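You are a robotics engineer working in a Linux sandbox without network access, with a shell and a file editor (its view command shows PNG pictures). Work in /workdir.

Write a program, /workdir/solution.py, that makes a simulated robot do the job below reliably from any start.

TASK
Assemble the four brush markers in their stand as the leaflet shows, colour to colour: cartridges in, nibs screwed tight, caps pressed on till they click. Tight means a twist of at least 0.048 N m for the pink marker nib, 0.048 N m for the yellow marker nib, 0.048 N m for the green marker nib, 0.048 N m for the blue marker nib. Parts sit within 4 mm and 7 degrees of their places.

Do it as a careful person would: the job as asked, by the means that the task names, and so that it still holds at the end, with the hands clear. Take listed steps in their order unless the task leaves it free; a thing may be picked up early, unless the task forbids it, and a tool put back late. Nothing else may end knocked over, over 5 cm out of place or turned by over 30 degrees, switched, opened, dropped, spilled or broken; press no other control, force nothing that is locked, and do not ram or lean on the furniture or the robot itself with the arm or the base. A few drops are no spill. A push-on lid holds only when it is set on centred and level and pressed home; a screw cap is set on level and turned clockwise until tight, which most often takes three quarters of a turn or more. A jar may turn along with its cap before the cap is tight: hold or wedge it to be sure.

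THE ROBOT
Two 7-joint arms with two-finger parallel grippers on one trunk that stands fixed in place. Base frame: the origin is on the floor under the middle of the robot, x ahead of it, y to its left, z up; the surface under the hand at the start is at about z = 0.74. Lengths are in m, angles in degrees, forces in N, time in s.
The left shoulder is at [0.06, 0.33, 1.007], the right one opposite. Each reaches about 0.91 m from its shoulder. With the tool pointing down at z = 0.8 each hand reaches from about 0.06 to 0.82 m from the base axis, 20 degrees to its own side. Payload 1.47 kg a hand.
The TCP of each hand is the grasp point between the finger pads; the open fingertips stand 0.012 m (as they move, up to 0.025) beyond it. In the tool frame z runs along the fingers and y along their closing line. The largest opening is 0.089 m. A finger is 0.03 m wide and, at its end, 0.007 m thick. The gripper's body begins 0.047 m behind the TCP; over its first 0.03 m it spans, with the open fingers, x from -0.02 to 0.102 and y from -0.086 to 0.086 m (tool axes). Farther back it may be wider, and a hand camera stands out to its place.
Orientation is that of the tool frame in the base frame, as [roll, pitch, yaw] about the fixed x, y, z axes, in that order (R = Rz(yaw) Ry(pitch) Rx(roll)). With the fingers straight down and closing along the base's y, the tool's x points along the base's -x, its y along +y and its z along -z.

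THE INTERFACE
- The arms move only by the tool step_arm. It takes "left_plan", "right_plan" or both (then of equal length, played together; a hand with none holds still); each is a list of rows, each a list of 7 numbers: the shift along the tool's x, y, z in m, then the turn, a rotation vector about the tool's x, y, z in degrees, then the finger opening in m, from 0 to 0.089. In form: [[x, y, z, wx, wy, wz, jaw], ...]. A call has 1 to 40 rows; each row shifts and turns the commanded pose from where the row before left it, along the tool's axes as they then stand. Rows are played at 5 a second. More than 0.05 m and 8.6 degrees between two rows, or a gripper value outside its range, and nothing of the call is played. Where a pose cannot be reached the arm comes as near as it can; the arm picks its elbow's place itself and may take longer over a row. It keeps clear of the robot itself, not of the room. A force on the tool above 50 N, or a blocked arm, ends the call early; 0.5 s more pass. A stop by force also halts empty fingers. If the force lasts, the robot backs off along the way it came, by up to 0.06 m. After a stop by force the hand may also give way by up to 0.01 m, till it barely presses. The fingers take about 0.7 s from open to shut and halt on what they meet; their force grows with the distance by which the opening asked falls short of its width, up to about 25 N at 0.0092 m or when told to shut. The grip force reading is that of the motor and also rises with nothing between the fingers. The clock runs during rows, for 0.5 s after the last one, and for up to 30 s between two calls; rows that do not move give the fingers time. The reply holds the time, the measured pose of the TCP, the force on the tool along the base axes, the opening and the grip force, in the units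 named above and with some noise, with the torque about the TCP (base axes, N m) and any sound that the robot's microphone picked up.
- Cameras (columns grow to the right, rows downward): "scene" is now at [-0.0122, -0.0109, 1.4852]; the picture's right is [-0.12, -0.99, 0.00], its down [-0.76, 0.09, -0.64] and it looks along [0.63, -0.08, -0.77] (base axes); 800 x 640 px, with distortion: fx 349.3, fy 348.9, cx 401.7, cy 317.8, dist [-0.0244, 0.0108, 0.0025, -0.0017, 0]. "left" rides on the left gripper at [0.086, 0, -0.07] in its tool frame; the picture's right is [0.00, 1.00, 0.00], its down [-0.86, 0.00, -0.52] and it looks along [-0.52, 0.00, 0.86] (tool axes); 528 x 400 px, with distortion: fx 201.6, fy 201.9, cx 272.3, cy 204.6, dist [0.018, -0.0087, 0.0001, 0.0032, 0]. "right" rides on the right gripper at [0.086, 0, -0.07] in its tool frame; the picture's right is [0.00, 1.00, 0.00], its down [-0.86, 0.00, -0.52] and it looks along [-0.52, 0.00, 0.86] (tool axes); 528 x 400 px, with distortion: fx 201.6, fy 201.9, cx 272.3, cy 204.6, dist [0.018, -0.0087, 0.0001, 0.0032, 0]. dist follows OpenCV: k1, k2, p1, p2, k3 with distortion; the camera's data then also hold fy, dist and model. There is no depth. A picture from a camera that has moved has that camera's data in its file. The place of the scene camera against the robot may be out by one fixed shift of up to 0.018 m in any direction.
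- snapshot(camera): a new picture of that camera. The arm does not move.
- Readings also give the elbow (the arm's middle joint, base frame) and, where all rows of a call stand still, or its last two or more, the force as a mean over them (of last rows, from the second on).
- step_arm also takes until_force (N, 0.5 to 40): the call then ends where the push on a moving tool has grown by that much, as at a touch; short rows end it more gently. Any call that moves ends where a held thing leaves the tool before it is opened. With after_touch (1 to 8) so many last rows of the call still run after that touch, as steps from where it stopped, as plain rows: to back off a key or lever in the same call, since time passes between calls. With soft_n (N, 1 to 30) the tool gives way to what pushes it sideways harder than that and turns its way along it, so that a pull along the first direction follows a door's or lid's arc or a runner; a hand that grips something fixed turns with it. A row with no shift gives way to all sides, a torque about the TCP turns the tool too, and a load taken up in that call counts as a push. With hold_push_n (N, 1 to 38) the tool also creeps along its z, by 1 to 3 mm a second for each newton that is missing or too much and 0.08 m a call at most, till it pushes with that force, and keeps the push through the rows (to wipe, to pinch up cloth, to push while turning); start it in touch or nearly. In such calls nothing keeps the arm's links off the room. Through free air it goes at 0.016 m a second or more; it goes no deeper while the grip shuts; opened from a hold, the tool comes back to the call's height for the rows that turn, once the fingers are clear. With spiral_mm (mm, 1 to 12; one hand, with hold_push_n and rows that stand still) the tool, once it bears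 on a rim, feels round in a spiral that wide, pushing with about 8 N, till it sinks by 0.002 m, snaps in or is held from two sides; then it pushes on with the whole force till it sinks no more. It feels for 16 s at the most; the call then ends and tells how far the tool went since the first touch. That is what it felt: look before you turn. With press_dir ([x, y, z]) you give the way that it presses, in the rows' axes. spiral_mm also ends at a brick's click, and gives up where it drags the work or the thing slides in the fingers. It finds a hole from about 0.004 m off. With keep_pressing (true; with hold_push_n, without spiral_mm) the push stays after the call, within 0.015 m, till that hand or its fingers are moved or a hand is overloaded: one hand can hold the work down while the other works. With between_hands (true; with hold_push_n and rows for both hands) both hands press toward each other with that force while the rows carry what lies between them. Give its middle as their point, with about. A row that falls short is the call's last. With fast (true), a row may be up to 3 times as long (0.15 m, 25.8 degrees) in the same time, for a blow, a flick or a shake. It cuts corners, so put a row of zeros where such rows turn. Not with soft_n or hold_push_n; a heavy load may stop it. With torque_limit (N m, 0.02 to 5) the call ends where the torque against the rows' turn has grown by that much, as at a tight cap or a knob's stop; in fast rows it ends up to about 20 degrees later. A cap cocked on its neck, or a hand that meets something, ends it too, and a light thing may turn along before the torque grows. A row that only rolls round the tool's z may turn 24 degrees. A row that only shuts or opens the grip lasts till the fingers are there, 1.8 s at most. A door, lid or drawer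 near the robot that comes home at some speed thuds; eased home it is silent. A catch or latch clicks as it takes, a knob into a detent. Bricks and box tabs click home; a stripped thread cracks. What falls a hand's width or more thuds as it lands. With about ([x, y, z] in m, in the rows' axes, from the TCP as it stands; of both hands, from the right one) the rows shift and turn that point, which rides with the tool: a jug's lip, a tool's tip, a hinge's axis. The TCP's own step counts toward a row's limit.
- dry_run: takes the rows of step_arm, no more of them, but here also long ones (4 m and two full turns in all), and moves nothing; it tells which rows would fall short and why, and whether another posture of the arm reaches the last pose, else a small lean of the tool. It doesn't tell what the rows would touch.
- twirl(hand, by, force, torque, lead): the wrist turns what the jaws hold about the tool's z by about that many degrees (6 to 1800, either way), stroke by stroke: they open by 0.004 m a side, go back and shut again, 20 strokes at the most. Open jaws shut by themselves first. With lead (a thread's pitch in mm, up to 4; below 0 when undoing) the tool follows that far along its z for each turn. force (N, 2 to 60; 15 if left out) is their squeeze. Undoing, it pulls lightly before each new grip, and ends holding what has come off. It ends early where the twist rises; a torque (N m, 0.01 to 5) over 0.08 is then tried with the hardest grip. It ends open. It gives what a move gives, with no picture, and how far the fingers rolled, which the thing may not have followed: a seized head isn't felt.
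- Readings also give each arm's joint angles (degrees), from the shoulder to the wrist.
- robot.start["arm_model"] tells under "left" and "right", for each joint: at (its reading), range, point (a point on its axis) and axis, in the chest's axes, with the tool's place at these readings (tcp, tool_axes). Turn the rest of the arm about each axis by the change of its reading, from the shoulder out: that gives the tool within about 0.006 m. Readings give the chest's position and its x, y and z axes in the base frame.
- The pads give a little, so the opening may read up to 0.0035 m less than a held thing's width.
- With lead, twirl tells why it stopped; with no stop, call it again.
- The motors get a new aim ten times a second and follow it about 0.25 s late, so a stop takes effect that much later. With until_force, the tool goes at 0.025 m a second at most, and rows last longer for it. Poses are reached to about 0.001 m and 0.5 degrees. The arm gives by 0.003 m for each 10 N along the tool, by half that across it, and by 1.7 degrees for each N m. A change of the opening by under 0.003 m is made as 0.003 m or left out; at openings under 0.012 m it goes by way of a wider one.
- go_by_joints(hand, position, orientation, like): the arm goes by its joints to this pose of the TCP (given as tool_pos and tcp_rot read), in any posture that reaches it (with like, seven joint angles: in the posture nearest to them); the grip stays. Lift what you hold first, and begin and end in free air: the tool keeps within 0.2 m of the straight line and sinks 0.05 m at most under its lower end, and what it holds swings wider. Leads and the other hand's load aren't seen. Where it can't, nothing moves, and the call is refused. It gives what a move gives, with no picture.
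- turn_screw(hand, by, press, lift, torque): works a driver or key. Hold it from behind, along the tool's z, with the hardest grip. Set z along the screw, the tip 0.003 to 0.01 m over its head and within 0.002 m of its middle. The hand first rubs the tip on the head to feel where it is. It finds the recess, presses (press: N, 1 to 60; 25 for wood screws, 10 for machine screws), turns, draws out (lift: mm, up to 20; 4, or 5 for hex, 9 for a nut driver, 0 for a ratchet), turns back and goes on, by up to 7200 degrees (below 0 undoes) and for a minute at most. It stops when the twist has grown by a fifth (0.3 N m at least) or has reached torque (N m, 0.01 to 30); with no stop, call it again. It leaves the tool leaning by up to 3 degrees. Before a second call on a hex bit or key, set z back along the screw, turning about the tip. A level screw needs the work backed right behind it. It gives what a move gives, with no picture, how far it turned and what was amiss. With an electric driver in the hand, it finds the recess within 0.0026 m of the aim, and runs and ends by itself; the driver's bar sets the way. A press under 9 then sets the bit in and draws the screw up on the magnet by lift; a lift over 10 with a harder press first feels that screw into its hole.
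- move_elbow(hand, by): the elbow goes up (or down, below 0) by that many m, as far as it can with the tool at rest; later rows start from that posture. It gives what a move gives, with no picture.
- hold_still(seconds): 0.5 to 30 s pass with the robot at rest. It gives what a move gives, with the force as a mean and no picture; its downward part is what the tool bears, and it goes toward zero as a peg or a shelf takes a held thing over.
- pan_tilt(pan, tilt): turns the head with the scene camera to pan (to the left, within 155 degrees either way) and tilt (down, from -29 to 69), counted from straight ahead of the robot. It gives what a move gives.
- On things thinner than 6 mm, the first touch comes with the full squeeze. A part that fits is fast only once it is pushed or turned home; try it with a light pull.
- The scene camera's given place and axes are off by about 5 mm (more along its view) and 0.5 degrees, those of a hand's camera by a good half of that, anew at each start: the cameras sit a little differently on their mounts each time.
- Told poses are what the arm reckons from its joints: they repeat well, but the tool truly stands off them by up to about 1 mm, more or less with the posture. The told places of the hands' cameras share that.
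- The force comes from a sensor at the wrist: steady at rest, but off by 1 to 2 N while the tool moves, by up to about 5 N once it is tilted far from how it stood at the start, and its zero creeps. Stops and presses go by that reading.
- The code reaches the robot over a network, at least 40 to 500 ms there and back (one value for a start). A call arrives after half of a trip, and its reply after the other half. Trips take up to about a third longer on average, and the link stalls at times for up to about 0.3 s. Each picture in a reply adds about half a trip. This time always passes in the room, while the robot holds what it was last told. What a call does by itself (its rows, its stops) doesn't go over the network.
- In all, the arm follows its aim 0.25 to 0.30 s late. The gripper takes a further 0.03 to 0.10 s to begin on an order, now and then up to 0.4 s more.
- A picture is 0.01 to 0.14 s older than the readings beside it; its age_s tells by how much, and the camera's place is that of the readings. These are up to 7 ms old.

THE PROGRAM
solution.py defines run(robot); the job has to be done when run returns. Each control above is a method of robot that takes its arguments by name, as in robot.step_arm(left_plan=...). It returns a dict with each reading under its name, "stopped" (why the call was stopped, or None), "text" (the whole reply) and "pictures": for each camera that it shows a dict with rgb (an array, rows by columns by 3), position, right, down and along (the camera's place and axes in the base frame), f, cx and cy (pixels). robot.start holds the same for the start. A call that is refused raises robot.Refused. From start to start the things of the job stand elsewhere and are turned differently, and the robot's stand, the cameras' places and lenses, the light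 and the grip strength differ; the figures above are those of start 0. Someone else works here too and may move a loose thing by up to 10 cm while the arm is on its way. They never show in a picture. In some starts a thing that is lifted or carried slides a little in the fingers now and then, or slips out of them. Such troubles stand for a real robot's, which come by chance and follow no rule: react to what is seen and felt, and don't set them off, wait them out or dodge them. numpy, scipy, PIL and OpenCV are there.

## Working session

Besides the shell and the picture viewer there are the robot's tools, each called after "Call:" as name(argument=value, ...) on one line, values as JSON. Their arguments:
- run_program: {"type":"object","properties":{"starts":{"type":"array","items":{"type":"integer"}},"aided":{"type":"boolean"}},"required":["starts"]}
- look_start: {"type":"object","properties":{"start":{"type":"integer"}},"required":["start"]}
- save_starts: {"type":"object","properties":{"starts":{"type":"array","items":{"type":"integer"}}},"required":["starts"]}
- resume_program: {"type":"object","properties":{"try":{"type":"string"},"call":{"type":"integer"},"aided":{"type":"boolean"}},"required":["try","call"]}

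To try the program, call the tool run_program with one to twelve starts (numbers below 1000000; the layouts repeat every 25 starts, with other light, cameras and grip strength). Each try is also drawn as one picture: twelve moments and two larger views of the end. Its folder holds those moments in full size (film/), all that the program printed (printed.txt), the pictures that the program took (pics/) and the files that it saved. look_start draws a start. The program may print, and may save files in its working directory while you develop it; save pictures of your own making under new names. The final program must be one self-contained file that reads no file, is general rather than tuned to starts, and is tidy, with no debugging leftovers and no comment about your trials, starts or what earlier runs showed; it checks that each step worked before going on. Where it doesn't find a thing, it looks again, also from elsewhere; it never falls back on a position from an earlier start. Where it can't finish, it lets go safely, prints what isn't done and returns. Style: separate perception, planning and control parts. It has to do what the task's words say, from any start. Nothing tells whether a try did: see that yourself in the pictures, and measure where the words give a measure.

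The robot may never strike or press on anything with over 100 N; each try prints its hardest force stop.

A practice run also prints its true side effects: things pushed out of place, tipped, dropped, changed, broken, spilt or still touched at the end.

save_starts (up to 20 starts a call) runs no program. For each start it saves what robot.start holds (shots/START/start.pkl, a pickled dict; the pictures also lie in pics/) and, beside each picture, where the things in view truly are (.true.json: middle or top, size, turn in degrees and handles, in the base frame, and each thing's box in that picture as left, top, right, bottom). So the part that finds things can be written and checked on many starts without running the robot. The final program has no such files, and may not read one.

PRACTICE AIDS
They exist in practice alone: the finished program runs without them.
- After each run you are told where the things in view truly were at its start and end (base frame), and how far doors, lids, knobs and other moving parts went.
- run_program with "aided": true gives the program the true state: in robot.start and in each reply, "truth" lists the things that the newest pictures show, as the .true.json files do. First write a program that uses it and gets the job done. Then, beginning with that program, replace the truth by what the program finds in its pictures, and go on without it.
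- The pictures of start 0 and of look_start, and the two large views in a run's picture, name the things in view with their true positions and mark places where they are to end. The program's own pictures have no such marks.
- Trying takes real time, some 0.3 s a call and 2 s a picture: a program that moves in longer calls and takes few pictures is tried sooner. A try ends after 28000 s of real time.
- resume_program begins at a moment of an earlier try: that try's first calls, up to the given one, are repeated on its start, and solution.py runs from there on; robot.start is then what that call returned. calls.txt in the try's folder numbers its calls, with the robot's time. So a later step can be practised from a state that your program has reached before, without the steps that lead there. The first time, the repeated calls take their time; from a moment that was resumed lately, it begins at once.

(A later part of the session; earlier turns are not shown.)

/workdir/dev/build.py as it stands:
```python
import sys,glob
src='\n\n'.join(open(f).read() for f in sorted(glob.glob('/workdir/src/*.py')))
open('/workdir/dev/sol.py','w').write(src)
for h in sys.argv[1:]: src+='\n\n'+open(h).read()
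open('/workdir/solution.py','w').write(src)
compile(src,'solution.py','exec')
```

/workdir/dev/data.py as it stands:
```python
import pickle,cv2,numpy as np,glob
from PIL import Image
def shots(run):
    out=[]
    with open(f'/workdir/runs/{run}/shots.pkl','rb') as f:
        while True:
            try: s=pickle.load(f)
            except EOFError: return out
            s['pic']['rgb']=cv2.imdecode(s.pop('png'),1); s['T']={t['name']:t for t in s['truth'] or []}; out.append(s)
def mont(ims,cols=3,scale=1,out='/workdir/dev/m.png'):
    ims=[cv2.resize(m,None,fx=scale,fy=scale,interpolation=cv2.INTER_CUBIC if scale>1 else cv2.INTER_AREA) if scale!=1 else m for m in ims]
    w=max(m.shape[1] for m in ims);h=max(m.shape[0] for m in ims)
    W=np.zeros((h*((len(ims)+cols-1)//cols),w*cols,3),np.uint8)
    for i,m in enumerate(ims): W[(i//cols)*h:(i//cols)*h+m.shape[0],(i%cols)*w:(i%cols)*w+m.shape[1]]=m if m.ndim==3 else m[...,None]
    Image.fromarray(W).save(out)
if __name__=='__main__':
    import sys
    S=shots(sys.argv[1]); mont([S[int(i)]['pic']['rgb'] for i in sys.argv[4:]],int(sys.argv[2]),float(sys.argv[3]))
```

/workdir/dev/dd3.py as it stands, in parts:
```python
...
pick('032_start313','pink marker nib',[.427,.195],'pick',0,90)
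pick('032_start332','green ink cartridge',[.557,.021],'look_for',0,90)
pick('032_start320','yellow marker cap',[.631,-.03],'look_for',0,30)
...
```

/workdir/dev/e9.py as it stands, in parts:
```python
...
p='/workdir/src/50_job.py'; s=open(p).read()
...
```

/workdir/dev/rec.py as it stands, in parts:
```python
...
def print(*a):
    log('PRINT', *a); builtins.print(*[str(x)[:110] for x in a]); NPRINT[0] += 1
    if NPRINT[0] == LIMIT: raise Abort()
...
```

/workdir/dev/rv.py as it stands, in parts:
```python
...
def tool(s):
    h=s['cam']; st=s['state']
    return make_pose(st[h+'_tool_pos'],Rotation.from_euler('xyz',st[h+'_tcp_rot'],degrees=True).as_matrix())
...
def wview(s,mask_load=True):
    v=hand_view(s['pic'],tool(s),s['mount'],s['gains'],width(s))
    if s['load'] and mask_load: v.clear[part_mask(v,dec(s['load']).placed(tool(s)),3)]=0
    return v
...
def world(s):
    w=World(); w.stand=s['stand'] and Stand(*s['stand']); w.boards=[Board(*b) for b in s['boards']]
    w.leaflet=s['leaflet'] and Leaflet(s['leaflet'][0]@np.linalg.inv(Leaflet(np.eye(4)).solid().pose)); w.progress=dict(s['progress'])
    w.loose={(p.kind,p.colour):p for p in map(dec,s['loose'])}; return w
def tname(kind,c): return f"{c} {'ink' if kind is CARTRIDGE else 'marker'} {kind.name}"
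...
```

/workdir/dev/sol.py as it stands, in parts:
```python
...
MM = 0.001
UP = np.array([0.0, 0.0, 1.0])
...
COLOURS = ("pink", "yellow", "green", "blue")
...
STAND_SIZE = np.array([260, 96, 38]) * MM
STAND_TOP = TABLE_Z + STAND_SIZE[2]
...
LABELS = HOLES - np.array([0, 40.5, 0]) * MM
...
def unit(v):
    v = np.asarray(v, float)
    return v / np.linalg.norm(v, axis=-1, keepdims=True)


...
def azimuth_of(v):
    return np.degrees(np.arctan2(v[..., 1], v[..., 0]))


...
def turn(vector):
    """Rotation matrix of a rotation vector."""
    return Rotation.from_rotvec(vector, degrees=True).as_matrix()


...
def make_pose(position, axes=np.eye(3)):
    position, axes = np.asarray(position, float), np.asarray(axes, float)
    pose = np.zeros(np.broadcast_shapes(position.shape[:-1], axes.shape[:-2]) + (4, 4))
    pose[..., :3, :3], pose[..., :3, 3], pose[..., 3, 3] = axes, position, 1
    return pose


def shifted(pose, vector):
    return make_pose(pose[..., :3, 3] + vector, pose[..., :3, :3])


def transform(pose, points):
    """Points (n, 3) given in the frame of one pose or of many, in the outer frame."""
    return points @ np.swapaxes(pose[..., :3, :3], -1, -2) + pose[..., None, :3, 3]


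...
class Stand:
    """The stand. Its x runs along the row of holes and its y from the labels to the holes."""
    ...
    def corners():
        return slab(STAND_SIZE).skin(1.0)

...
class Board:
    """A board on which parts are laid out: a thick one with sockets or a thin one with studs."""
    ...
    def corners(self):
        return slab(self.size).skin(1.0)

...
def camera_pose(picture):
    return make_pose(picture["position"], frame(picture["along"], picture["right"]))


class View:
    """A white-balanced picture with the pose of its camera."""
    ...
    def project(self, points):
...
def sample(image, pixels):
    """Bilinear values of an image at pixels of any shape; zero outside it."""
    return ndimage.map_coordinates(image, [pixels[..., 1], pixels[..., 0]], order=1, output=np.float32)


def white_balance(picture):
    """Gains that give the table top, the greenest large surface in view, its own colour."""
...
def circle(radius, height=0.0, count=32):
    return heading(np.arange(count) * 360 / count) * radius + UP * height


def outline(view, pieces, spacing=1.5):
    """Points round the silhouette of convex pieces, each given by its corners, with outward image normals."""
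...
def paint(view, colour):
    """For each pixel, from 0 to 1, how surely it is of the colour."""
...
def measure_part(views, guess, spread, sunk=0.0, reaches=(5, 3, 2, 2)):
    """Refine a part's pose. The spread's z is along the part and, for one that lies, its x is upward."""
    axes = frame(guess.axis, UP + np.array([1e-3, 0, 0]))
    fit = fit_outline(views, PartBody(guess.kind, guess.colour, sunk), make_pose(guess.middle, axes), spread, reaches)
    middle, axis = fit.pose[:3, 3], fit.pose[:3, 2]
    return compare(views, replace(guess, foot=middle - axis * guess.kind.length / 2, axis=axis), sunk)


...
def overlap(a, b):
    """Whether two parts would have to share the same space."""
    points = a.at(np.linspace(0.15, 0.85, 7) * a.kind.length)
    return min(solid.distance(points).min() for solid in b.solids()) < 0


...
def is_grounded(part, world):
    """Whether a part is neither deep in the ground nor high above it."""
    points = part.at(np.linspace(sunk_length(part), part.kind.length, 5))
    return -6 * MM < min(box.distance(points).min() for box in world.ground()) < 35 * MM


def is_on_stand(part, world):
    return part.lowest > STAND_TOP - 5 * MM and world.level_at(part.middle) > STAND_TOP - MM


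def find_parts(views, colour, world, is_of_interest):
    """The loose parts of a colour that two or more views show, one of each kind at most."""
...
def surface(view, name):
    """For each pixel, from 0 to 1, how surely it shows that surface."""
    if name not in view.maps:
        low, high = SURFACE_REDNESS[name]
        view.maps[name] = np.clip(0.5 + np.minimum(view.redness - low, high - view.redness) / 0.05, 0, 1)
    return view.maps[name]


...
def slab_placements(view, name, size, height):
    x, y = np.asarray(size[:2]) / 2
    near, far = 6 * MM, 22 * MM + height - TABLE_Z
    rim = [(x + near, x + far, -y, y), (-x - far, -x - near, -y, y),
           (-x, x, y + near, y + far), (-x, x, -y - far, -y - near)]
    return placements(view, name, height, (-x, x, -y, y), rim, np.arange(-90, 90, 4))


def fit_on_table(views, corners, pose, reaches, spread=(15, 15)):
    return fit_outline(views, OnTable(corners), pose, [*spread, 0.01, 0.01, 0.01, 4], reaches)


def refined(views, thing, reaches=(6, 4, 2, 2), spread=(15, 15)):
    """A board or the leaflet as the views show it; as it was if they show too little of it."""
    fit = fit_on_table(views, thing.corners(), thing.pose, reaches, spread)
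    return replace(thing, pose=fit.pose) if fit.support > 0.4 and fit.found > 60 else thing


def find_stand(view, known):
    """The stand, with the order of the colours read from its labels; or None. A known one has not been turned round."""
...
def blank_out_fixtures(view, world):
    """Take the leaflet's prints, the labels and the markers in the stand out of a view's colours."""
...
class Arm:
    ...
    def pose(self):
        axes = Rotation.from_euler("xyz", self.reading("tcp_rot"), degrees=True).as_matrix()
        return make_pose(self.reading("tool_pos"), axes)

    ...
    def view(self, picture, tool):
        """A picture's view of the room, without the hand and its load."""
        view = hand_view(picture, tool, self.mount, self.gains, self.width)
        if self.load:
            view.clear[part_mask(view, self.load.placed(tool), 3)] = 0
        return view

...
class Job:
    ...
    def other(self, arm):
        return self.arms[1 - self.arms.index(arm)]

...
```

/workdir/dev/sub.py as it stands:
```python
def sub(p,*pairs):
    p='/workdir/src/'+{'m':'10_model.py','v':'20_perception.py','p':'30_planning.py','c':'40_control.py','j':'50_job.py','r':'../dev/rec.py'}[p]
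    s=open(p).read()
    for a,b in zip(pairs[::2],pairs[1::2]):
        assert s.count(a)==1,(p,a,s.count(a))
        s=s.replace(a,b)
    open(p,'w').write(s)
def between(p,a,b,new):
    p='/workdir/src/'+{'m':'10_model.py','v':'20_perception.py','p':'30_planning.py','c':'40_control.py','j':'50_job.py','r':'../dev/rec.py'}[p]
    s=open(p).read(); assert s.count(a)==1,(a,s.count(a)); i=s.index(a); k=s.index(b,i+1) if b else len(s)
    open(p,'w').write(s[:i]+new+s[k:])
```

```bash
cd /workdir/dev; python3 build.py; sed -n 160,180p ../runs/032_start334/log.txt | cut -c1-220; cat > t_prop.py <<'EOF'
from rv import *
import sys, time
def propped(views, sighting):
    part = sighting.part
    axes = [turn(unit(np.cross(part.axis, UP)) * pitch) @ part.axis for pitch in (-28, -14, 14, 28)]
    out=[]
    for axis in axes:
        out.append(measure_part(views, replace(part, foot=part.middle - axis * part.kind.length / 2, axis=axis), [6, 6, 6, 12, 8, 1], reaches=(6, 4, 3, 2)))
    return max(out,key=lambda s:s.gain)
R=[]
for run in sys.argv[1:]:
    S=shots(run); i=0
    while i<len(S)-1:
        s=S[i]
        if not (s['tag']=='look_for' and S[i+1]['tag']==s['tag'] and S[i+1]['cam']==s['cam']!='scene'): i+=1; continue
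        V=[wview(s),wview(S[i+1])]; w=world(s)
        o=(V[0].origin+V[1].origin)/2; d=tool(s)[:3,:3]@unit([-.25,0,1]); place=o+d*(o[2]-.765)/-d[2]
        for v in V: blank_out_fixtures(v,w)
        for c in COLOURS:
            for g in find_parts(V,c,w,lambda p: np.linalg.norm((p-place)[:2])<.1):
                if not g.part.is_lying or g.seen<.9: continue
                b=propped(V,g); T=s['T'].get(tname(g.part.kind,c))
                e=[T and round(np.linalg.norm(x.part.middle-T['centre'])*1000,1) for x in (g,b)]
                R.append((b.gain/g.gain,abs(b.part.tilt-90)))
                if b.gain>1.01*g.gain or (e[0] or 0)>2.5: print(run,i,g.part,'gain %.3f q %.2f->%.2f tilt %.0f->%.0f'%(b.gain/g.gain,g.quality,b.quality,g.part.tilt,b.part.tilt),'true',T and T.get('tilt'),e,flush=True)
        i+=2
print(len(R))
EOF
nproc; (for r in 334 313 332 320; do timeout 560 python3 t_prop.py 032_start$r > /tmp/p$r.txt 2>&1 & done; wait); tail -n 30 /tmp/p3*.txt
```

```text
= steps_seen 0 0.1s
> add_part  barrel in the stand yellow
> look_for  barrel yellow [526.9 243.3 795. ]  0
  #123  177.8 go l n0 [413.9 173.2 854.4] q [ 41   4   8 142 -61  64 142] F [-0.2, 0.9, -0.4] T [-0.07, -0.05, -0.07] w 0.0887 dq 1  
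  #124  179.0 st l n2 [414.1 173.  854.2] q [ 41   4   8 142 -61  64 142] F [-0.4, 0.2, -0.4] T [-0.01, -0.06, -0.03] w 0.0887   
   shot 17 left look_for
  #126  180.6 st l n3 [475.5 120.2 855.3] q [ 41  16   7 126 -61  67 138] F [0.0, -0.2, -0.3] T [0.01, -0.02, 0.01] w 0.0883   
  #127  181.8 st l n2 [475.  120.5 855.4] q [ 41  16   7 126 -61  66 138] F [-0.3, 0.2, -0.4] T [-0.02, -0.03, -0.03] w 0.0883   
   shot 18 left look_for
= note_parts [<yellow barrel [540.2 218.2 770. ] tilt 89.7 az 77 err [-0.8  2.2  4. ]>, <green cartridge [442.7 266.  774.8] tilt 0.0 az -159 err [-0.3  1.  -0.2]>, <blue barrel [558.1 326.3 785.3] tilt 0.0 az -37 err [0
= fetching <reach cost 1.3 tilt 8 xaz 77 jaw 34 q [  6  21   4 123  11  38  79] th 82 contact 28 foot [-48.   0.  26.]> 0.5s
> pick  left <yellow barrel [540.2 218.2 770. ] tilt 89.7 az 77 err [-0.8  2.2  4. ]>
  #129  187.6 st l n1 [475.  120.5 855.4] q [ 41  16   7 126 -61  66 138] F [-0.2, 0.2, -0.4] T [-0.01, -0.03, -0.03] w 0.0336   
  #130  189.3 go l n0 [463.1 189.5 901.9] q [ 26   5   3 123 -23  66 105] F [-0.2, 0.2, -0.1] T [-0.03, -0.02, 0.0] w 0.0336 dq 3  
  #131  190.9 go l n0 [541.9 226.9 858.1] q [  6  13   4 120   9  48  80] F [0.3, 0.2, -0.2] T [-0.04, 0.03, 0.0] w 0.0336 dq 0  
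  #132  193.7 st l n10f [542.6 227.4 810.9] q [  6  18   4 122  10  40  79] F [0.2, 0.4, -0.1] T [-0.07, 0.02, 0.0] w 0.0336   
  #133  194.8 st l n2 [542.5 227.4 810.8] q [  6  18   4 122  10  40  79] F [0.3, 0.4, 0.2] T [-0.06, 0.03, 0.0] w 0.0336   
   shot 19 left pick
= measure_again None 0.0s
PRINT Setback at 'barrel in the stand', yellow: the yellow barrel is no longer where it was.
> withdraw  0.0
2
==> /tmp/p313.txt <==
032_start313 107 pink nib gain 1.003 q 0.99->0.99 tilt 90->93 true 90 [np.float64(2.6), np.float64(2.7)]
032_start313 113 pink nib gain 1.007 q 0.99->0.99 tilt 89->92 true 90 [np.float64(3.3), np.float64(1.6)]
22

==> /tmp/p320.txt <==
032_start320 28 blue barrel gain 1.010 q 1.00->1.00 tilt 90->91 true 90 [np.float64(0.7), np.float64(0.7)]
032_start320 138 yellow cap gain 1.139 q 0.98->0.98 tilt 90->99 true 90 [np.float64(5.6), np.float64(2.8)]
032_start320 151 blue cap gain 1.040 q 0.99->0.99 tilt 93->92 true 90 [np.float64(0.7), np.float64(1.3)]
23

==> /tmp/p332.txt <==
032_start332 117 yellow cap gain 1.013 q 0.97->0.98 tilt 88->84 true 89 [np.float64(0.8), np.float64(1.1)]
28

==> /tmp/p334.txt <==
032_start334 17 yellow barrel gain 1.235 q 0.84->0.95 tilt 90->63 true 64 [np.float64(3.4), np.float64(1.3)]
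032_start334 33 yellow barrel gain 1.217 q 0.85->0.95 tilt 90->63 true 64 [np.float64(2.7), np.float64(1.2)]
032_start334 39 yellow barrel gain 1.230 q 0.85->0.95 tilt 90->63 true 64 [np.float64(2.8), np.float64(1.4)]
032_start334 45 yellow barrel gain 1.220 q 0.84->0.95 tilt 90->63 true 64 [np.float64(2.8), np.float64(1.7)]
032_start334 51 yellow barrel gain 1.242 q 0.84->0.95 tilt 90->63 true 64 [np.float64(3.6), np.float64(1.9)]
032_start334 80 pink nib gain 1.209 q 0.87->1.00 tilt 90->120 true 121 [np.float64(6.4), np.float64(0.2)]
30
```

```bash
cd /workdir/dev; python3 - <<'EOF'
from sub import sub
sub('v','''def unexplained(view, colour, parts, least=0.5, margin=5):''','''def propped_up(views, sighting):
    """The sighting of a lying part, or a plainly better one in which an end of it rests on something higher."""
    part = sighting.part
    axes = turn(np.outer([-28, -14, 14, 28], unit(np.cross(part.axis, UP)))) @ part.axis
    slanted = [replace(part, foot=part.middle - axis * part.kind.length / 2, axis=axis) for axis in axes]
    best = max((measure_part(views, guess, [6, 6, 6, 12, 8, 1], reaches=(6, 4, 3, 2)) for guess in slanted),
               key=lambda other: other.gain)
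    return best if best.gain > 1.05 * sighting.gain and abs(best.part.tilt - 90) > 10 else sighting


def unexplained(view, colour, parts, least=0.5, margin=5):''',
'''    for sighting in sorted(sightings, key=lambda s: -s.gain):
        part = sighting.part
        clashes = any(o.part.kind is part.kind or overlap(o.part, part) or overlap(part, o.part) for o in chosen)
        least_quality = 0.62 if is_on_stand(part, world) else 0.78     # the wood tints what stands on it
        if sighting.quality > least_quality and sighting.seen > 0.8 and is_grounded(part, world) and not clashes:
            chosen.append(sighting)
''','''    for sighting in sorted(sightings, key=lambda s: -s.gain):
        part = sighting.part
        if any(o.part.kind is part.kind or overlap(o.part, part) or overlap(part, o.part) for o in chosen):
            continue
        if part.is_lying and 0.6 < sighting.quality < 0.96:
            sighting = propped_up(views, sighting)
        least_quality = 0.62 if is_on_stand(part, world) else 0.78     # the wood tints what stands on it
        if sighting.quality > least_quality and sighting.seen > 0.8 and is_grounded(sighting.part, world):
            chosen.append(sighting)
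''')
EOF
cp sol.py sol_old.py; python3 build.py; grep -n "PRINT\|INJECT" ../runs/032_start313/log.txt | cut -c1-150; python3 - <<'EOF'
from rv import *
S=shots('032_start313')
print([k for k in S[0]['T']][:30])
last=None
for i,s in enumerate(S):
    b=[(np.round(p[:3,3]*1000).tolist(), round(float(azimuth_of(p[:3,0])),1), st) for p,st in s['boards']]
    if 100<i<135: print(i,s['tag'],b)
for k,t in S[0]['T'].items():
    if 'board' in k or 'tray' in k: print(k,t)
EOF
```

```text
225:INJECT barrel in the stand blue drop
228:PRINT Setback at 'barrel in the stand', blue: the blue barrel slipped out of the fingers.
432:INJECT cartridge in yellow drop
435:PRINT Setback at 'cartridge in', yellow: the yellow cartridge slipped out of the fingers.
731:PRINT Looking again, as injected.
776:INJECT nib set on pink abort
777:PRINT Setback at 'nib set on', pink: injected.
836:PRINT Setback at 'nib set on', pink: the fingers met something beside the pink nib.
1059:PRINT Setback at 'nib set on', pink: the fingers met something beside the pink nib.
1108:PRINT Setback at 'nib set on', pink: the fingers met something beside the pink nib.
1156:PRINT Setback at 'nib set on', pink: the fingers met something beside the pink nib.
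1773:INJECT cap set on green aim
1883:PRINT All four markers are assembled.
['marker stand', 'pink marker barrel', 'pink ink cartridge', 'yellow marker barrel', 'yellow ink cartridge', 'green marker barrel', 'green ink cartridge', 'blue marker barrel', 'blue ink cartridge', 'pink marker nib', 'pink marker cap', 'yellow marker nib', 'yellow marker cap', 'green marker nib', 'green marker cap', 'blue marker nib']
101 look_for [([547.0, 366.0, 760.0], 0.2, False), ([538.0, -257.0, 749.0], -0.9, True)]
102 look_for [([547.0, 366.0, 760.0], 0.2, False), ([538.0, -257.0, 749.0], -0.9, True)]
103 pick [([554.0, 362.0, 760.0], -0.2, False), ([538.0, -257.0, 749.0], -0.9, True)]
104 survey [([554.0, 362.0, 760.0], -0.2, False), ([538.0, -257.0, 749.0], -0.9, True)]
105 inspect [([547.0, 366.0, 760.0], 0.3, False), ([536.0, -258.0, 749.0], -0.5, True)]
106 inspect [([547.0, 366.0, 760.0], 0.3, False), ([536.0, -258.0, 749.0], -0.5, True)]
107 look_for [([547.0, 366.0, 760.0], 0.3, False), ([536.0, -258.0, 749.0], -0.5, True)]
108 look_for [([547.0, 366.0, 760.0], 0.3, False), ([536.0, -258.0, 749.0], -0.5, True)]
109 pick [([547.0, 366.0, 760.0], 0.3, False), ([536.0, -258.0, 749.0], -0.5, True)]
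110 survey [([547.0, 366.0, 760.0], 0.3, False), ([536.0, -258.0, 749.0], -0.5, True)]
111 inspect [([547.0, 366.0, 760.0], 0.4, False), ([535.0, -258.0, 749.0], -0.5, True)]
112 inspect [([547.0, 366.0, 760.0], 0.4, False), ([535.0, -258.0, 749.0], -0.5, True)]
113 look_for [([547.0, 366.0, 760.0], 0.4, False), ([535.0, -258.0, 749.0], -0.5, True)]
114 look_for [([547.0, 366.0, 760.0], 0.4, False), ([535.0, -258.0, 749.0], -0.5, True)]
115 pick [([547.0, 366.0, 760.0], 0.4, False), ([535.0, -258.0, 749.0], -0.5, True)]
116 survey [([547.0, 366.0, 760.0], 0.4, False), ([535.0, -258.0, 749.0], -0.5, True)]
117 inspect [([547.0, 366.0, 760.0], 0.3, False), ([535.0, -258.0, 749.0], -0.5, True)]
118 inspect [([547.0, 366.0, 760.0], 0.3, False), ([535.0, -258.0, 749.0], -0.5, True)]
119 look_for [([547.0, 366.0, 760.0], 0.3, False), ([535.0, -258.0, 749.0], -0.5, True)]
120 look_for [([547.0, 366.0, 760.0], 0.3, False), ([535.0, -258.0, 749.0], -0.5, True)]
121 pick [([547.0, 366.0, 760.0], 0.3, False), ([535.0, -258.0, 749.0], -0.5, True)]
122 take_aim [([547.0, 366.0, 760.0], 0.3, False), ([535.0, -258.0, 749.0], -0.5, True)]
123 take_aim [([547.0, 366.0, 760.0], 0.3, False), ([535.0, -258.0, 749.0], -0.5, True)]
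124 inspect [([547.0, 366.0, 760.0], 0.3, False), ([535.0, -258.0, 749.0], -0.5, True)]
125 inspect [([547.0, 366.0, 760.0], 0.3, False), ([535.0, -258.0, 749.0], -0.5, True)]
126 tighten [([547.0, 366.0, 760.0], 0.3, False), ([535.0, -258.0, 749.0], -0.5, True)]
127 screw [([547.0, 366.0, 760.0], 0.3, False), ([535.0, -258.0, 749.0], -0.5, True)]
128 screw [([547.0, 366.0, 760.0], 0.3, False), ([535.0, -258.0, 749.0], -0.5, True)]
129 tighten [([547.0, 366.0, 760.0], 0.3, False), ([535.0, -258.0, 749.0], -0.5, True)]
130 screw [([547.0, 366.0, 760.0], 0.3, False), ([535.0, -258.0, 749.0], -0.5, True)]
131 screw [([547.0, 366.0, 760.0], 0.3, False), ([535.0, -258.0, 749.0], -0.5, True)]
132 tighten [([547.0, 366.0, 760.0], 0.3, False), ([535.0, -258.0, 749.0], -0.5, True)]
133 screw [([547.0, 366.0, 760.0], 0.3, False), ([535.0, -258.0, 749.0], -0.5, True)]
134 screw [([547.0, 366.0, 760.0], 0.3, False), ([535.0, -258.0, 749.0], -0.5, True)]
```

```bash
cd /workdir/dev; for n in 836 1059 1108 1156; do sed -n "$((n-9)),$((n-1))p" ../runs/032_start313/log.txt | grep -v shot | cut -c1-190 | tail -4; echo; done; python3 - <<'EOF'
from rv import *
S=shots('032_start313')
ims=[]
for i in (101,107,108,109):
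    s=S[i]; v=wview(s); w=world(s)
    im=cv2.resize(np.clip(v.rgb,0,255).astype(np.uint8),None,fx=1.5,fy=1.5)
    for b in w.boards:
        for p in v.project(outline(v,[transform(b.pose,b.corners())],6)[0]): cv2.circle(im,tuple(np.int32(p*1.5)),1,(255,0,0),-1)
    ims.append(im)
    if i in(101,107):
        V=[v,wview(S[i+1])]
        for b in w.boards[:1]:
            f=fit_on_table(V,b.corners(),b.pose,(10,6,3,2)); print(f.pose[:3,3]*1000,f.found,f.expected)
            f=fit_on_table(V,b.corners(),b.pose,(20,10,6,3,2)); print(f.pose[:3,3]*1000,f.found,f.expected)
print(S[109]['T']['pink marker nib'])
from PIL import Image
Image.fromarray(np.vstack([np.hstack(ims[:2]),np.hstack(ims[2:])])).save('m.png')
EOF
```

```text
= measure_again <pink nib [427.  195.3 750. ] tilt 89.5 az -47 err [0.  0.3 0. ]> 0.0s
  #656  964.1 st l n2f [421.6 200.6 783.8] q [ 43   9 -22 141   0  38 -26] F [-0.4, 0.0, 0.1] T [-0.01, -0.07, 0.0] w 0.0337   
  #657  965.2 st l n2f [422.7 200.5 782.9] q [ 43   9 -22 140   0  38 -26] F [-0.5, 0.2, 1.0] T [-0.04, -0.03, 0.01] w 0.0337  stopped in row 2 (left hand): TOUCH;e row's l 
  #658  966.6 st l n4f [422.3 200.4 782.9] q [ 43   9 -22 140   0  38 -26] F [-1.0, 0.6, 1.5] T [-0.02, -0.05, 0.03] w 0.0337  stopped in row 3 (left hand): TOUCH;e row's l 

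= measure_again <pink nib [426.9 195.1 750. ] tilt 89.5 az -47 err [-0.1  0.1 -0. ]> 0.0s
  #837 1225.9 st l n2f [427.1 194.6 783.6] q [ 72  21 -49 132  12  49 -33] F [0.4, -0.3, -0.2] T [0.05, 0.05, 0.02] w 0.0332   
  #838 1227.3 st l n2f [426.6 195.6 780. ] q [ 71  21 -48 132  12  49 -34] F [0.5, -1.1, 0.6] T [0.14, 0.08, 0.01] w 0.0332  stopped in row 2 (left hand): TOUCH;e row's l 
  #839 1228.5 st l n2f [426.6 195.7 780.1] q [ 71  21 -48 132  12  49 -34] F [0.1, -0.9, 0.9] T [0.13, 0.03, 0.01] w 0.0332  stopped in row 2 (left hand): TOUCH;e row's l 

= measure_again <pink nib [427.3 195.4 749.8] tilt 89.9 az -47 err [ 0.3  0.4 -0.2]> 0.0s
  #871 1275.8 st l n2f [416.7 206.5 784.1] q [ 18   7   2 142  -6  38 -22] F [-0.1, -0.5, 1.4] T [-0.03, -0.03, 0.01] w 0.0337   
  #872 1276.9 st l n2f [416.6 206.8 784.1] q [ 18   7   2 142  -6  38 -22] F [-0.3, 0.5, 1.3] T [-0.03, -0.02, 0.03] w 0.0337  stopped in row 2 (left hand): TOUCH;e row's l 
  #873 1278.2 st l n4f [416.8 206.5 784.1] q [ 18   7   2 142  -6  38 -22] F [-0.2, 0.0, 1.1] T [-0.03, -0.05, 0.02] w 0.0337  stopped in row 3 (left hand): TOUCH;e row's l 

= measure_again <pink nib [427.1 195.  750.2] tilt 89.2 az -47 err [0.1 0.  0.2]> 0.0s
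  #904 1325.9 st l n2f [422.5 200.4 784.4] q [ 40   8 -18 141  -1  38 -26] F [-0.3, 0.3, 0.5] T [-0.04, -0.07, 0.02] w 0.034   
  #905 1327.2 st l n2f [422.6 200.3 783.4] q [ 40   9 -18 141  -1  38 -25] F [-0.7, 0.1, 1.3] T [0.0, -0.07, 0.02] w 0.0337  stopped in row 2 (left hand): TOUCH;e row's l 
  #906 1328.4 st l n4f [422.7 200.3 783.4] q [ 40   9 -18 141  -1  38 -25] F [-0.7, -0.1, 1.0] T [0.01, -0.09, 0.03] w 0.034  stopped in row 3 (left hand): TOUCH;e row's l 

[553.53 362.24 760.  ] 158 344
[553.51 352.97 760.  ] 207 342
[552.55 367.06 760.  ] 54 194
[554.   353.15 760.  ] 115 209
{'name': 'pink marker nib', 'centre': [0.427, 0.195, 0.75], 'size': [0.02, 0.02, 0.059], 'yaw': 43.0, 'tilt': 90, 'foot_top_z': [0.736, 0.763]}
```

View /workdir/dev/m.png

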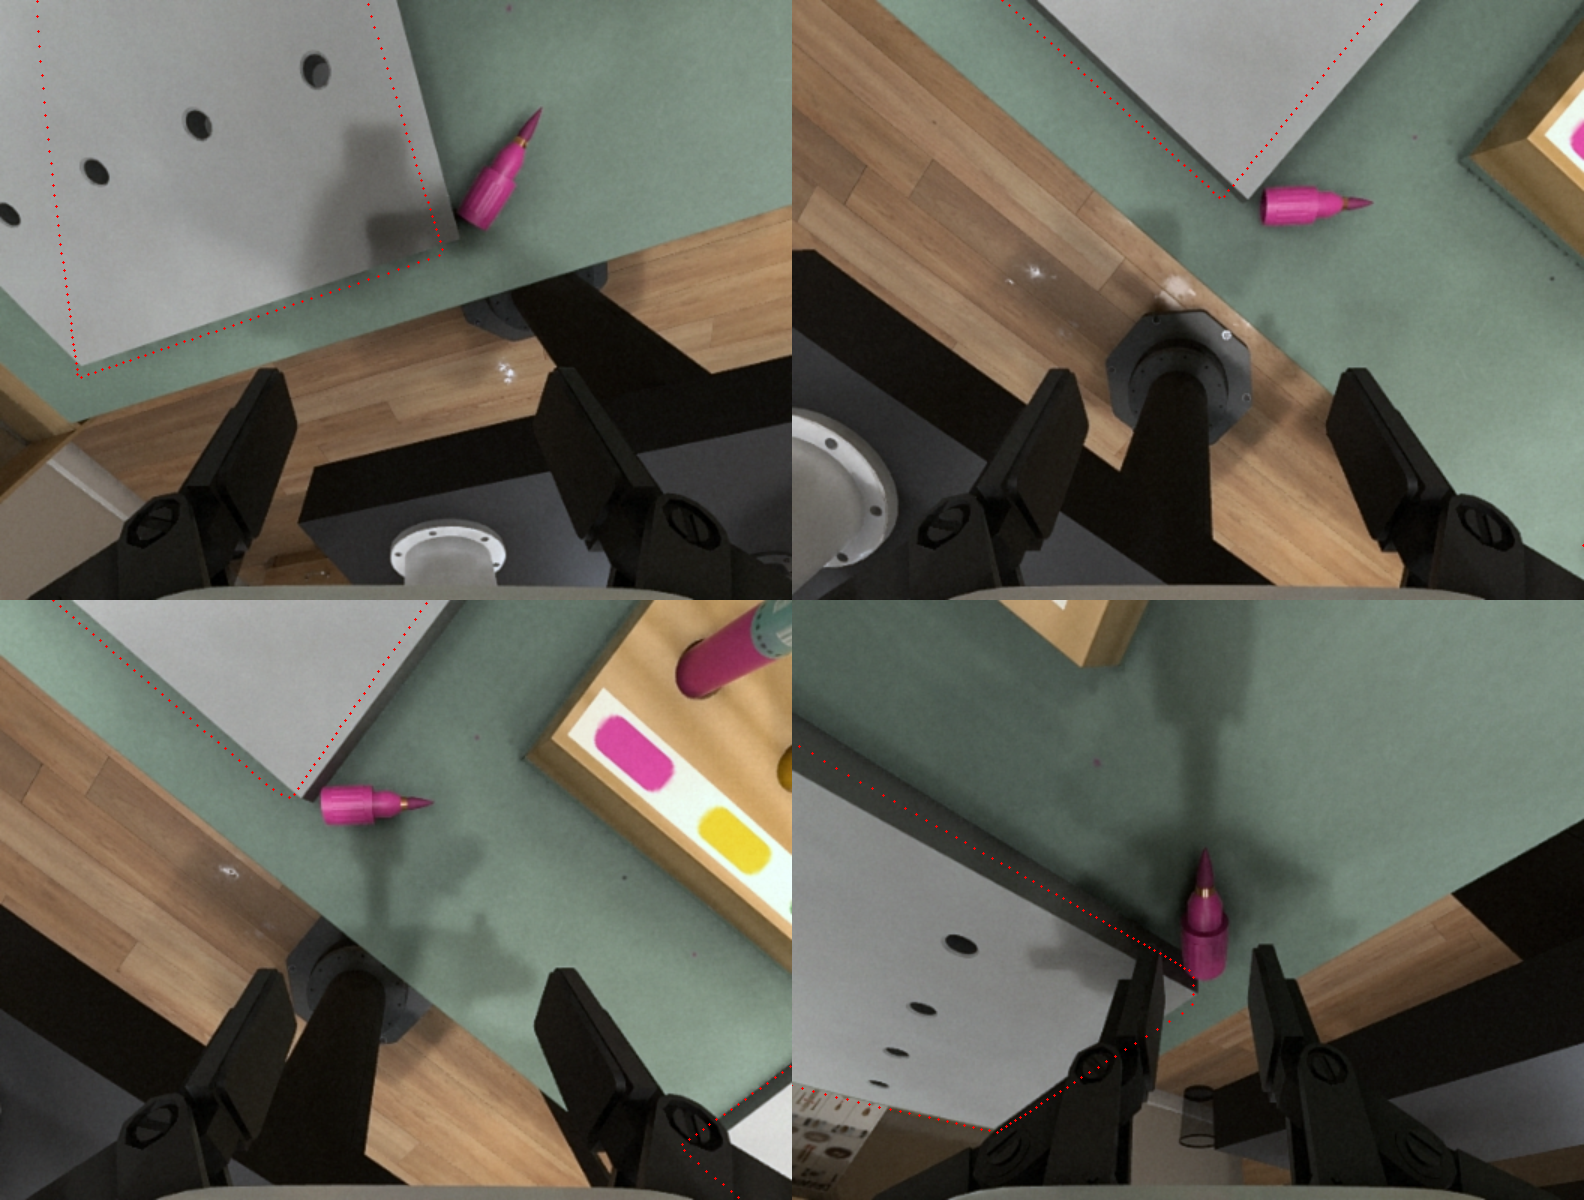

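```bash
cd /workdir/dev; cat > t_board.py <<'EOF'
from rv import *
import sys
for run in sys.argv[1:]:
    S=shots(run); i=0; R={}
    scene=None
    while i<len(S)-1:
        s=S[i]
        if i and S[i-1]['cam']=='scene' or (i and S[i-1]['tag']=='calibrate' and s['tag']!='calibrate'): scene=s['boards']
        if not (s['tag']=='look_for' and S[i+1]['tag']==s['tag'] and S[i+1]['cam']==s['cam']!='scene'): i+=1; continue
        V=[wview(s),wview(S[i+1])]
        for b in scene:
            b=Board(*b)
            for name,re in (('a',(10,6,3,2)),('b',(22,12,6,3,2))):
                f=fit_on_table(V,b.corners(),b.pose,re)
                if f.support>.4 and f.found>60: R.setdefault((b.studded,name),[]).append([*(f.pose[:2,3]*1000),*(b.pose[:2,3]*1000)])
        i+=2
    out=[]
    for st in (False,True):
        ref=np.median(np.array(R[st,'b']),axis=0)
        o=f"{'stud' if st else 'sock'} scene off {(ref[2:]-ref[:2]).round()}"
        for name in 'ab':
            e=np.linalg.norm(np.array(R[st,name])[:,:2]-ref[:2],axis=1); o+=f" {name}: n{len(e)} med {np.median(e):.1f} max {e.max():.0f} >4:{(e>4).sum()}"
        out.append(o)
    print(run[-3:],' | '.join(out),flush=True)
EOF
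R=($(cd ../runs; ls -d 032_*)); (timeout 570 python3 t_board.py ${R[@]:0:6} > /tmp/b1.txt 2>&1 & timeout 570 python3 t_board.py ${R[@]:6:6} > /tmp/b2.txt 2>&1; wait); cat /tmp/b1.txt /tmp/b2.txt
```

```text
301 sock scene off [-6.  9.] a: n15 med 1.9 max 3 >4:0 b: n15 med 1.9 max 3 >4:0 | stud scene off [2. 0.] a: n17 med 1.2 max 9 >4:2 b: n17 med 1.2 max 9 >4:2
313 sock scene off [-7. 12.] a: n13 med 1.3 max 8 >4:2 b: n17 med 1.2 max 5 >4:1 | stud scene off [-2. -1.] a: n12 med 0.6 max 2 >4:0 b: n12 med 0.6 max 2 >4:0
320 sock scene off [-1.  4.] a: n17 med 0.7 max 3 >4:0 b: n17 med 0.7 max 3 >4:0 | stud scene off [-3.  2.] a: n15 med 0.6 max 2 >4:0 b: n15 med 0.6 max 2 >4:0
321 sock scene off [-1.  7.] a: n13 med 0.9 max 3 >4:0 b: n13 med 0.9 max 3 >4:0 | stud scene off [-4.  1.] a: n14 med 0.2 max 2 >4:0 b: n14 med 0.2 max 2 >4:0
322 sock scene off [4. 6.] a: n10 med 1.2 max 3 >4:0 b: n10 med 1.2 max 3 >4:0 | stud scene off [-6.  3.] a: n16 med 0.5 max 3 >4:0 b: n16 med 0.5 max 3 >4:0
323 sock scene off [1. 1.] a: n12 med 0.7 max 2 >4:0 b: n12 med 0.7 max 2 >4:0 | stud scene off [-7. -5.] a: n16 med 0.2 max 2 >4:0 b: n16 med 0.2 max 2 >4:0
324 sock scene off [-2.  1.] a: n12 med 0.8 max 2 >4:0 b: n12 med 0.8 max 2 >4:0 | stud scene off [ -3. -12.] a: n11 med 0.6 max 8 >4:1 b: n13 med 0.6 max 3 >4:0
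327 sock scene off [0. 8.] a: n8 med 0.5 max 2 >4:0 b: n8 med 0.5 max 2 >4:0 | stud scene off [-5.  1.] a: n10 med 0.5 max 1 >4:0 b: n10 med 0.5 max 1 >4:0
329 sock scene off [ 3. -0.] a: n10 med 1.7 max 3 >4:0 b: n10 med 1.7 max 3 >4:0 | stud scene off [-5. -1.] a: n13 med 0.2 max 4 >4:1 b: n13 med 0.2 max 4 >4:0
332 sock scene off [-0.  2.] a: n15 med 0.6 max 3 >4:0 b: n15 med 0.6 max 3 >4:0 | stud scene off [ -2. -10.] a: n15 med 0.6 max 5 >4:1 b: n15 med 0.6 max 5 >4:1
334 sock scene off [-0.  1.] a: n13 med 0.5 max 2 >4:0 b: n13 med 0.5 max 2 >4:0 | stud scene off [-7. -9.] a: n8 med 0.2 max 0 >4:0 b: n8 med 0.2 max 1 >4:0
335 sock scene off [-10.  -3.] a: n13 med 0.5 max 5 >4:1 b: n13 med 0.5 max 5 >4:1 | stud scene off [ 3. -8.] a: n15 med 0.6 max 2 >4:0 b: n15 med 0.6 max 2 >4:0
```

```bash
cd /workdir/dev; python3 - <<'EOF'
from sub import sub
sub('v','refined(views, board, (10, 6, 3, 2))','refined(views, board, (22, 12, 6, 3, 2))')
EOF
python3 build.py; grep -n "PRINT\|INJECT" ../runs/032_start321/log.txt | cut -c1-150; n=$(grep -n "not in sight" ../runs/032_start321/log.txt | head -1 | cut -d: -f1); sed -n "$((n-22)),$((n+14))p" ../runs/032_start321/log.txt | cut -c1-110
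```

```text
181:INJECT barrel in the stand green drop
184:PRINT Setback at 'barrel in the stand', green: the green barrel slipped out of the fingers.
495:INJECT cartridge in green drop
498:PRINT Setback at 'cartridge in', green: the green cartridge slipped out of the fingers.
685:INJECT nib set on pink drop
688:PRINT Setback at 'nib set on', pink: the pink nib slipped out of the fingers.
1151:PRINT Setback at 'nib screwed tight', green: there is no way to hold the green marker.
1458:INJECT cap set on yellow drop
1461:PRINT Setback at 'cap set on', yellow: the yellow cap slipped out of the fingers.
1474:PRINT Setback at 'cap set on', yellow: the stand is not in sight.
1483:PRINT Setback at 'cap set on', yellow: the stand is not in sight.
1766:PRINT All four markers are assembled.
  #1201 1812.3 st r n2 [ 560.  -287.8  777.3] q [ 43  36 -44 111  34  55  -1] F [0.4, 0.0, 0.0] T [0.02, 0.06,
  #1202 1813.6 st r n3 [ 559.6 -287.9  797.1] q [ 44  34 -45 111  32  57   0] F [-0.3, 0.1, -0.3] T [0.01, -0.
  #1203 1814.9 st r n3 [ 559.8 -288.   847.5] q [ 47  29 -50 109  28  63   3] F [0.3, 0.2, 0.0] T [-0.01, 0.04
> take_aim  right cap set on
  #1204 1816.5 go r n0 [ 551.8 -245.2  865.7] q [ 80  31 -74 122  35  49  -1] F [0.4, -0.1, 0.1] T [0.02, 0.04
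  #1205 1818.1 go r n0 [ 538.7 -203.1  941.7] q [ 114   37 -101  134   47   38   -8] F [0.3, 0.0, -0.3] T [0.0
INJECT cap set on yellow drop
  #1206 1819.2 st r n1 [ 538.8 -202.9  941.5] q [ 114   37 -101  134   47   38   -8] F [0.5, 0.2, -0.3] T [-0.
  #1207 1820.5 st r n1 [ 538.8 -202.9  941.6] q [ 114   37 -101  134   47   38   -8] F [0.4, 0.1, -0.2] T [-0.
PRINT Setback at 'cap set on', yellow: the yellow cap slipped out of the fingers.
> withdraw  0.0
  #1208 1821.6 st r n1 [ 538.8 -202.9  941.5] q [ 114   37 -101  134   47   38   -8] F [0.4, 0.1, -0.3] T [-0.
  #1209 1822.5 st r n1 [ 538.6 -202.9  943.7] q [ 114   37 -101  134   47   38   -8] F [0.2, 0.3, -0.3] T [-0.
  #1210 1824.8 go r n0 [ 476.4 -398.  1004.1] q [ 111   41 -127  137   36   55  -23] F [0.3, 0.2, -0.2] T [-0.
  #1211 1826.3 go r n0 [ 330.2 -519.3 1029.9] q [ 107   43 -153  141   25   71  -38] F [0.4, 0.1, -0.1] T [0.0
> survey 
  #1212 1827.5 pa r n0 [ 330.4 -519.2 1029.4] q [ 107   43 -153  141   25   71  -38] F [0.3, 0.3, -0.1] T [-0.
   shot 121 scene survey
  #1214 1829.6 pa r n0 [ 330.4 -519.2 1029.4] q [ 107   43 -153  141   25   71  -38] F [0.4, 0.2, 0.0] T [-0.0
   shot 122 scene survey
  #1216 1832.0 pa r n0 [ 330.4 -519.2 1029.4] q [ 107   43 -153  141   25   71  -38] F [0.3, 0.1, -0.2] T [0.0
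   shot 123 scene survey
PRINT Setback at 'cap set on', yellow: the stand is not in sight.
> withdraw  0.02
> survey 
  #1218 1834.1 pa r n0 [ 330.4 -519.2 1029.4] q [ 107   43 -153  141   25   71  -38] F [0.2, 0.1, 0.1] T [0.01
   shot 124 scene survey
  #1220 1836.2 pa r n0 [ 330.4 -519.2 1029.4] q [ 107   43 -153  141   25   71  -38] F [0.2, 0.1, -0.2] T [0.0
   shot 125 scene survey
  #1222 1838.5 pa r n0 [ 330.4 -519.2 1029.4] q [ 107   43 -153  141   25   71  -38] F [0.2, 0.0, -0.1] T [0.0
   shot 126 scene survey
PRINT Setback at 'cap set on', yellow: the stand is not in sight.
> withdraw  0.04
> survey 
  #1224 1840.7 pa r n0 [ 330.4 -519.2 1029.4] q [ 107   43 -153  141   25   71  -38] F [0.3, 0.2, -0.5] T [-0.
   shot 127 scene survey
  #1226 1842.8 pa r n0 [ 330.4 -519.2 1029.4] q [ 107   43 -153  141   25   71  -38] F [0.3, 0.1, -0.1] T [0.0
```

```bash
cd /workdir/dev; python3 - <<'EOF'
from rv import *
S=shots('032_start321'); ims=[]
for i in (121,124,127,128):
    s=S[i]; v=View(s['pic'],camera_pose(s['pic']),white_balance(s['pic'])); w=world(s)
    print(i,s['cam'],v.rgb.shape,white_balance(s['pic']),[ (p[:2,3]*1000).round() for p in slab_placements(v,'wood',STAND_SIZE,STAND_TOP)], w.stand.pose[:2,3]*1000, find_stand(v,w.stand) is not None)
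    if i in (121,127):
        im=np.clip(v.rgb,0,255).astype(np.uint8)[100:440,100:700]
        m=np.uint8(np.stack([surface(v,k) for k in ('wood','table','pale')],-1)*255)[100:440,100:700]
        ims.append(np.hstack([im,m]))
from PIL import Image
Image.fromarray(np.vstack(ims)).save('m.png')
EOF
```

```text
121 scene (640, 800, 3) [0.94 1.   1.09] [array([544., -52.]), array([448., 588.]), array([300., -80.]), array([648., 592.]), array([848., 580.]), array([300., 120.]), array([300., 324.])] [544.58 -57.51] False
124 scene (640, 800, 3) [0.94 1.   1.09] [array([544., -56.]), array([448., 588.]), array([300., -80.]), array([648., 592.]), array([848., 580.]), array([300., 120.]), array([300., 324.])] [544.58 -57.51] False
127 scene (640, 800, 3) [0.94 1.   1.09] [array([544., -56.]), array([452., 588.]), array([300., -80.]), array([652., 592.]), array([852., 580.]), array([300., 120.]), array([300., 324.])] [544.58 -57.51] False
128 scene (640, 800, 3) [0.94 1.   1.09] [array([548., -56.]), array([304., -88.]), array([768., 508.]), array([304., 112.])] [544.58 -57.51] False
```

View /workdir/dev/m.png

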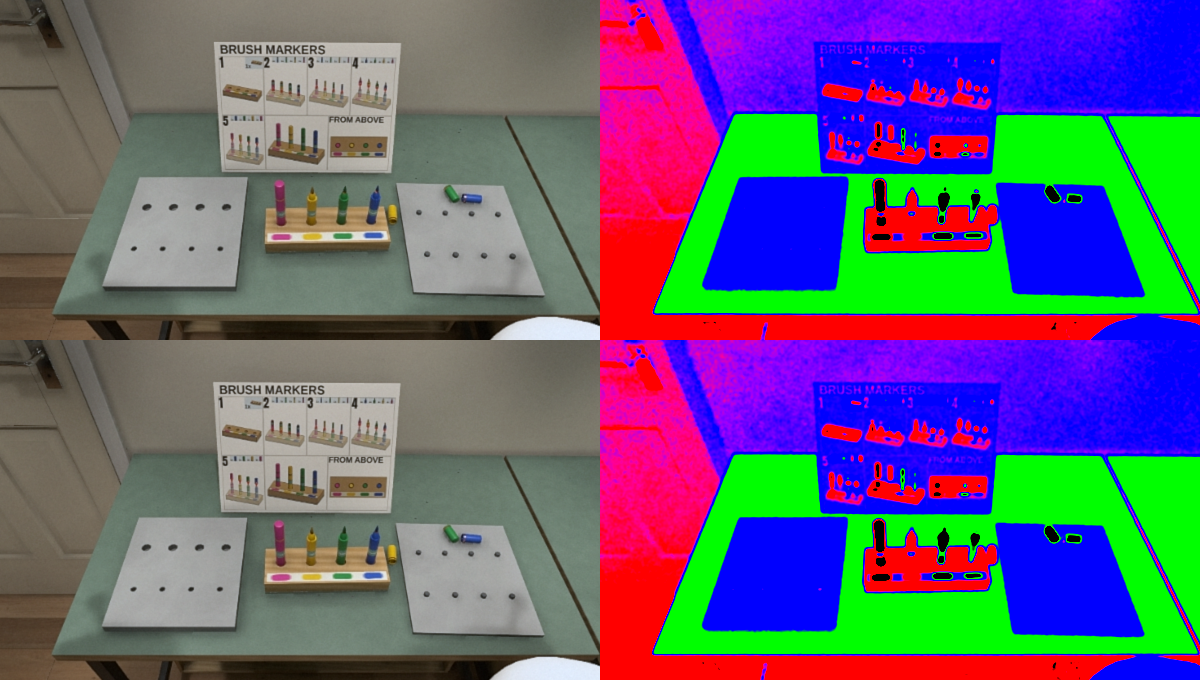

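```bash
cd /workdir/dev; cat > t_stand.py <<'EOF'
from rv import *
import sys
patch = np.array([(x, y, 0) for x in (-10, 0, 10) for y in (-3, 0, 3)]) * MM
def shares(view,stand):
    pixels = view.project(transform(stand.pose, LABELS[:, None] + patch))
    return np.array([sample(paint(view, colour), label).mean() for colour, label in zip(stand.order, pixels)])
for run in sys.argv[1:]:
    S=shots(run); out=[]
    for i,s in enumerate(S):
        if s['cam']!='scene' or not s['stand']: continue
        v=View(s['pic'],camera_pose(s['pic']),white_balance(s['pic'])); w=world(s)
        r=next(slab_placements(v,'wood',STAND_SIZE,STAND_TOP))
        if r[:3,0]@w.stand.pose[:3,0]<0: r=r@make_pose(np.zeros(3),turn(UP*180))
        f=fit_on_table([v],Stand.corners(),r,(6,4,2,2))
        sh=shares(v,Stand(f.pose,w.stand.order))
        if np.sort(sh)[1]<.5: print(run[-3:],i,'rough',(r[:2,3]*1000).round(),round(azimuth_of(r[:3,0])),'fit',(f.pose[:2,3]*1000).round(),round(azimuth_of(f.pose[:3,0])),round(f.support,2),'known',(w.stand.pose[:2,3]*1000).round(),round(azimuth_of(w.stand.pose[:3,0])),sh,shares(v,Stand(r,w.stand.order)))
        out.append(np.sort(sh)[1])
    print(run[-3:],np.round(out,1))
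EOF
R=($(cd ../runs; ls -d 032_*)); (timeout 570 python3 t_stand.py ${R[@]:0:6} > /tmp/b1.txt 2>&1 & timeout 570 python3 t_stand.py ${R[@]:6:6} > /tmp/b2.txt 2>&1; wait); cat /tmp/b1.txt /tmp/b2.txt
```

```text
301 [0.8 0.8 0.8 0.8 0.8 0.8 0.8 0.8 0.8]
313 [0.9 0.9 0.9 0.9 0.9 0.9 0.9 0.9]
320 [0.9 1.  0.9 0.9 0.9 0.9 0.9 0.9]
321 121 rough [544. -52.] -90 fit [540. -51.] -89 0.09 known [545. -58.] -88 [0. 0. 0. 0.] [0. 0. 0. 0.]
321 122 rough [548. -56.] -90 fit [555. -54.] -89 0.12 known [545. -58.] -88 [0.05 0.01 0.   0.02] [0. 0. 0. 0.]
321 123 rough [540. -52.] -90 fit [527. -51.] -86 0.1 known [545. -58.] -88 [0. 0. 0. 0.] [0. 0. 0. 0.]
321 124 rough [544. -56.] -90 fit [534. -51.] -89 0.1 known [545. -58.] -88 [0. 0. 0. 0.] [0. 0. 0. 0.]
321 125 rough [548. -56.] -90 fit [541. -54.] -90 0.13 known [545. -58.] -88 [0. 0. 0. 0.] [0. 0. 0. 0.]
321 126 rough [540. -52.] -90 fit [526. -50.] -87 0.11 known [545. -58.] -88 [0. 0. 0. 0.] [0. 0. 0. 0.]
321 127 rough [544. -56.] -90 fit [551. -51.] -89 0.11 known [545. -58.] -88 [0.01 0.   0.   0.  ] [0. 0. 0. 0.]
321 128 rough [548. -56.] -90 fit [556. -54.] -89 0.12 known [545. -58.] -88 [0.19 0.06 0.01 0.02] [0. 0. 0. 0.]
321 [1.  0.9 0.9 1.  0.  0.  0.  0.  0.  0.  0.  0. ]
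322 [0.9 0.9 0.9 0.9 0.9 0.9]
323 [0.9 0.9 0.9 0.9 0.9 0.9 0.9 0.9]
324 [0.8 0.8 0.8 0.8]
327 [1. 1. 1.]
329 [0.9 0.9 0.9 0.9]
332 [0.9 0.9 0.8 0.8 0.9 0.9 0.9 0.9 0.9 0.9]
334 [0.9 0.9 0.9 0.9 0.9 0.9 0.9 0.9 0.9 0.9]
335 [0.9 0.9 0.9]
```

```bash
cd /workdir/dev; python3 - <<'EOF'
from rv import *
S=shots('032_start321'); ims=[]
sc=[i for i,s in enumerate(S) if s['cam']=='scene']; print(sc)
for i in (sc[4],121):
    s=S[i]; v=View(s['pic'],camera_pose(s['pic']),white_balance(s['pic'])); w=world(s)
    r=next(slab_placements(v,'wood',STAND_SIZE,STAND_TOP)); f=fit_on_table([v],Stand.corners(),r,(6,4,2,2))
    print(i,r[:2,3],f.pose[:2,3],f.support, s['T'].get('marker stand'))
    for dx in (-30,-20,-10,10,20):
        g=fit_on_table([v],Stand.corners(),shifted(r,[dx*MM,0,0]),(6,4,2,2)); print('  ',dx,g.pose[:2,3]*1000,g.support)
    K_=4; x0,y0=340,260
    im=cv2.resize(np.clip(v.rgb,0,255).astype(np.uint8)[y0:y0+110,x0:x0+180],None,fx=K_,fy=K_,interpolation=cv2.INTER_CUBIC)
    for pose,col in ((r,(255,0,0)),(f.pose,(0,255,255))):
        for p in v.project(outline(v,[transform(pose,Stand.corners())],3)[0]): cv2.circle(im,tuple(np.int32((p-[x0,y0]+.5)*K_)),1,col,-1)
    ims.append(im)
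from PIL import Image
Image.fromarray(np.hstack(ims)).save('m.png')
EOF
```

```text
[0, 19, 49, 67, 102, 121, 122, 123, 124, 125, 126, 127, 128]
102 [ 0.54 -0.05] [ 0.57 -0.06] 0.7214611872146118 {'name': 'marker stand', 'centre': [0.544, -0.057, 0.759], 'size': [0.26, 0.096, 0.038], 'yaw': -89.0, 'tilt': 0, 'foot_top_z': [0.74, 0.778]}
   -30 [520.56 -56.98] 0.09691629955947137
   -20 [521.01 -57.01] 0.09691629955947137
   -10 [521.5  -56.94] 0.1013215859030837
   10 [568.77 -57.04] 0.7214611872146118
   20 [568.77 -57.05] 0.7214611872146118
121 [ 0.54 -0.05] [ 0.54 -0.05] 0.09375 {'name': 'marker stand', 'centre': [0.544, -0.057, 0.759], 'size': [0.26, 0.096, 0.038], 'yaw': -89.0, 'tilt': 0, 'foot_top_z': [0.74, 0.778]}
   -30 [514.64 -53.44] 0.06986899563318777
   -20 [519.22 -51.91] 0.07456140350877193
   -10 [520.04 -51.6 ] 0.07456140350877193
   10 [568.67 -49.71] 0.7123287671232876
   20 [568.67 -49.71] 0.7123287671232876
```

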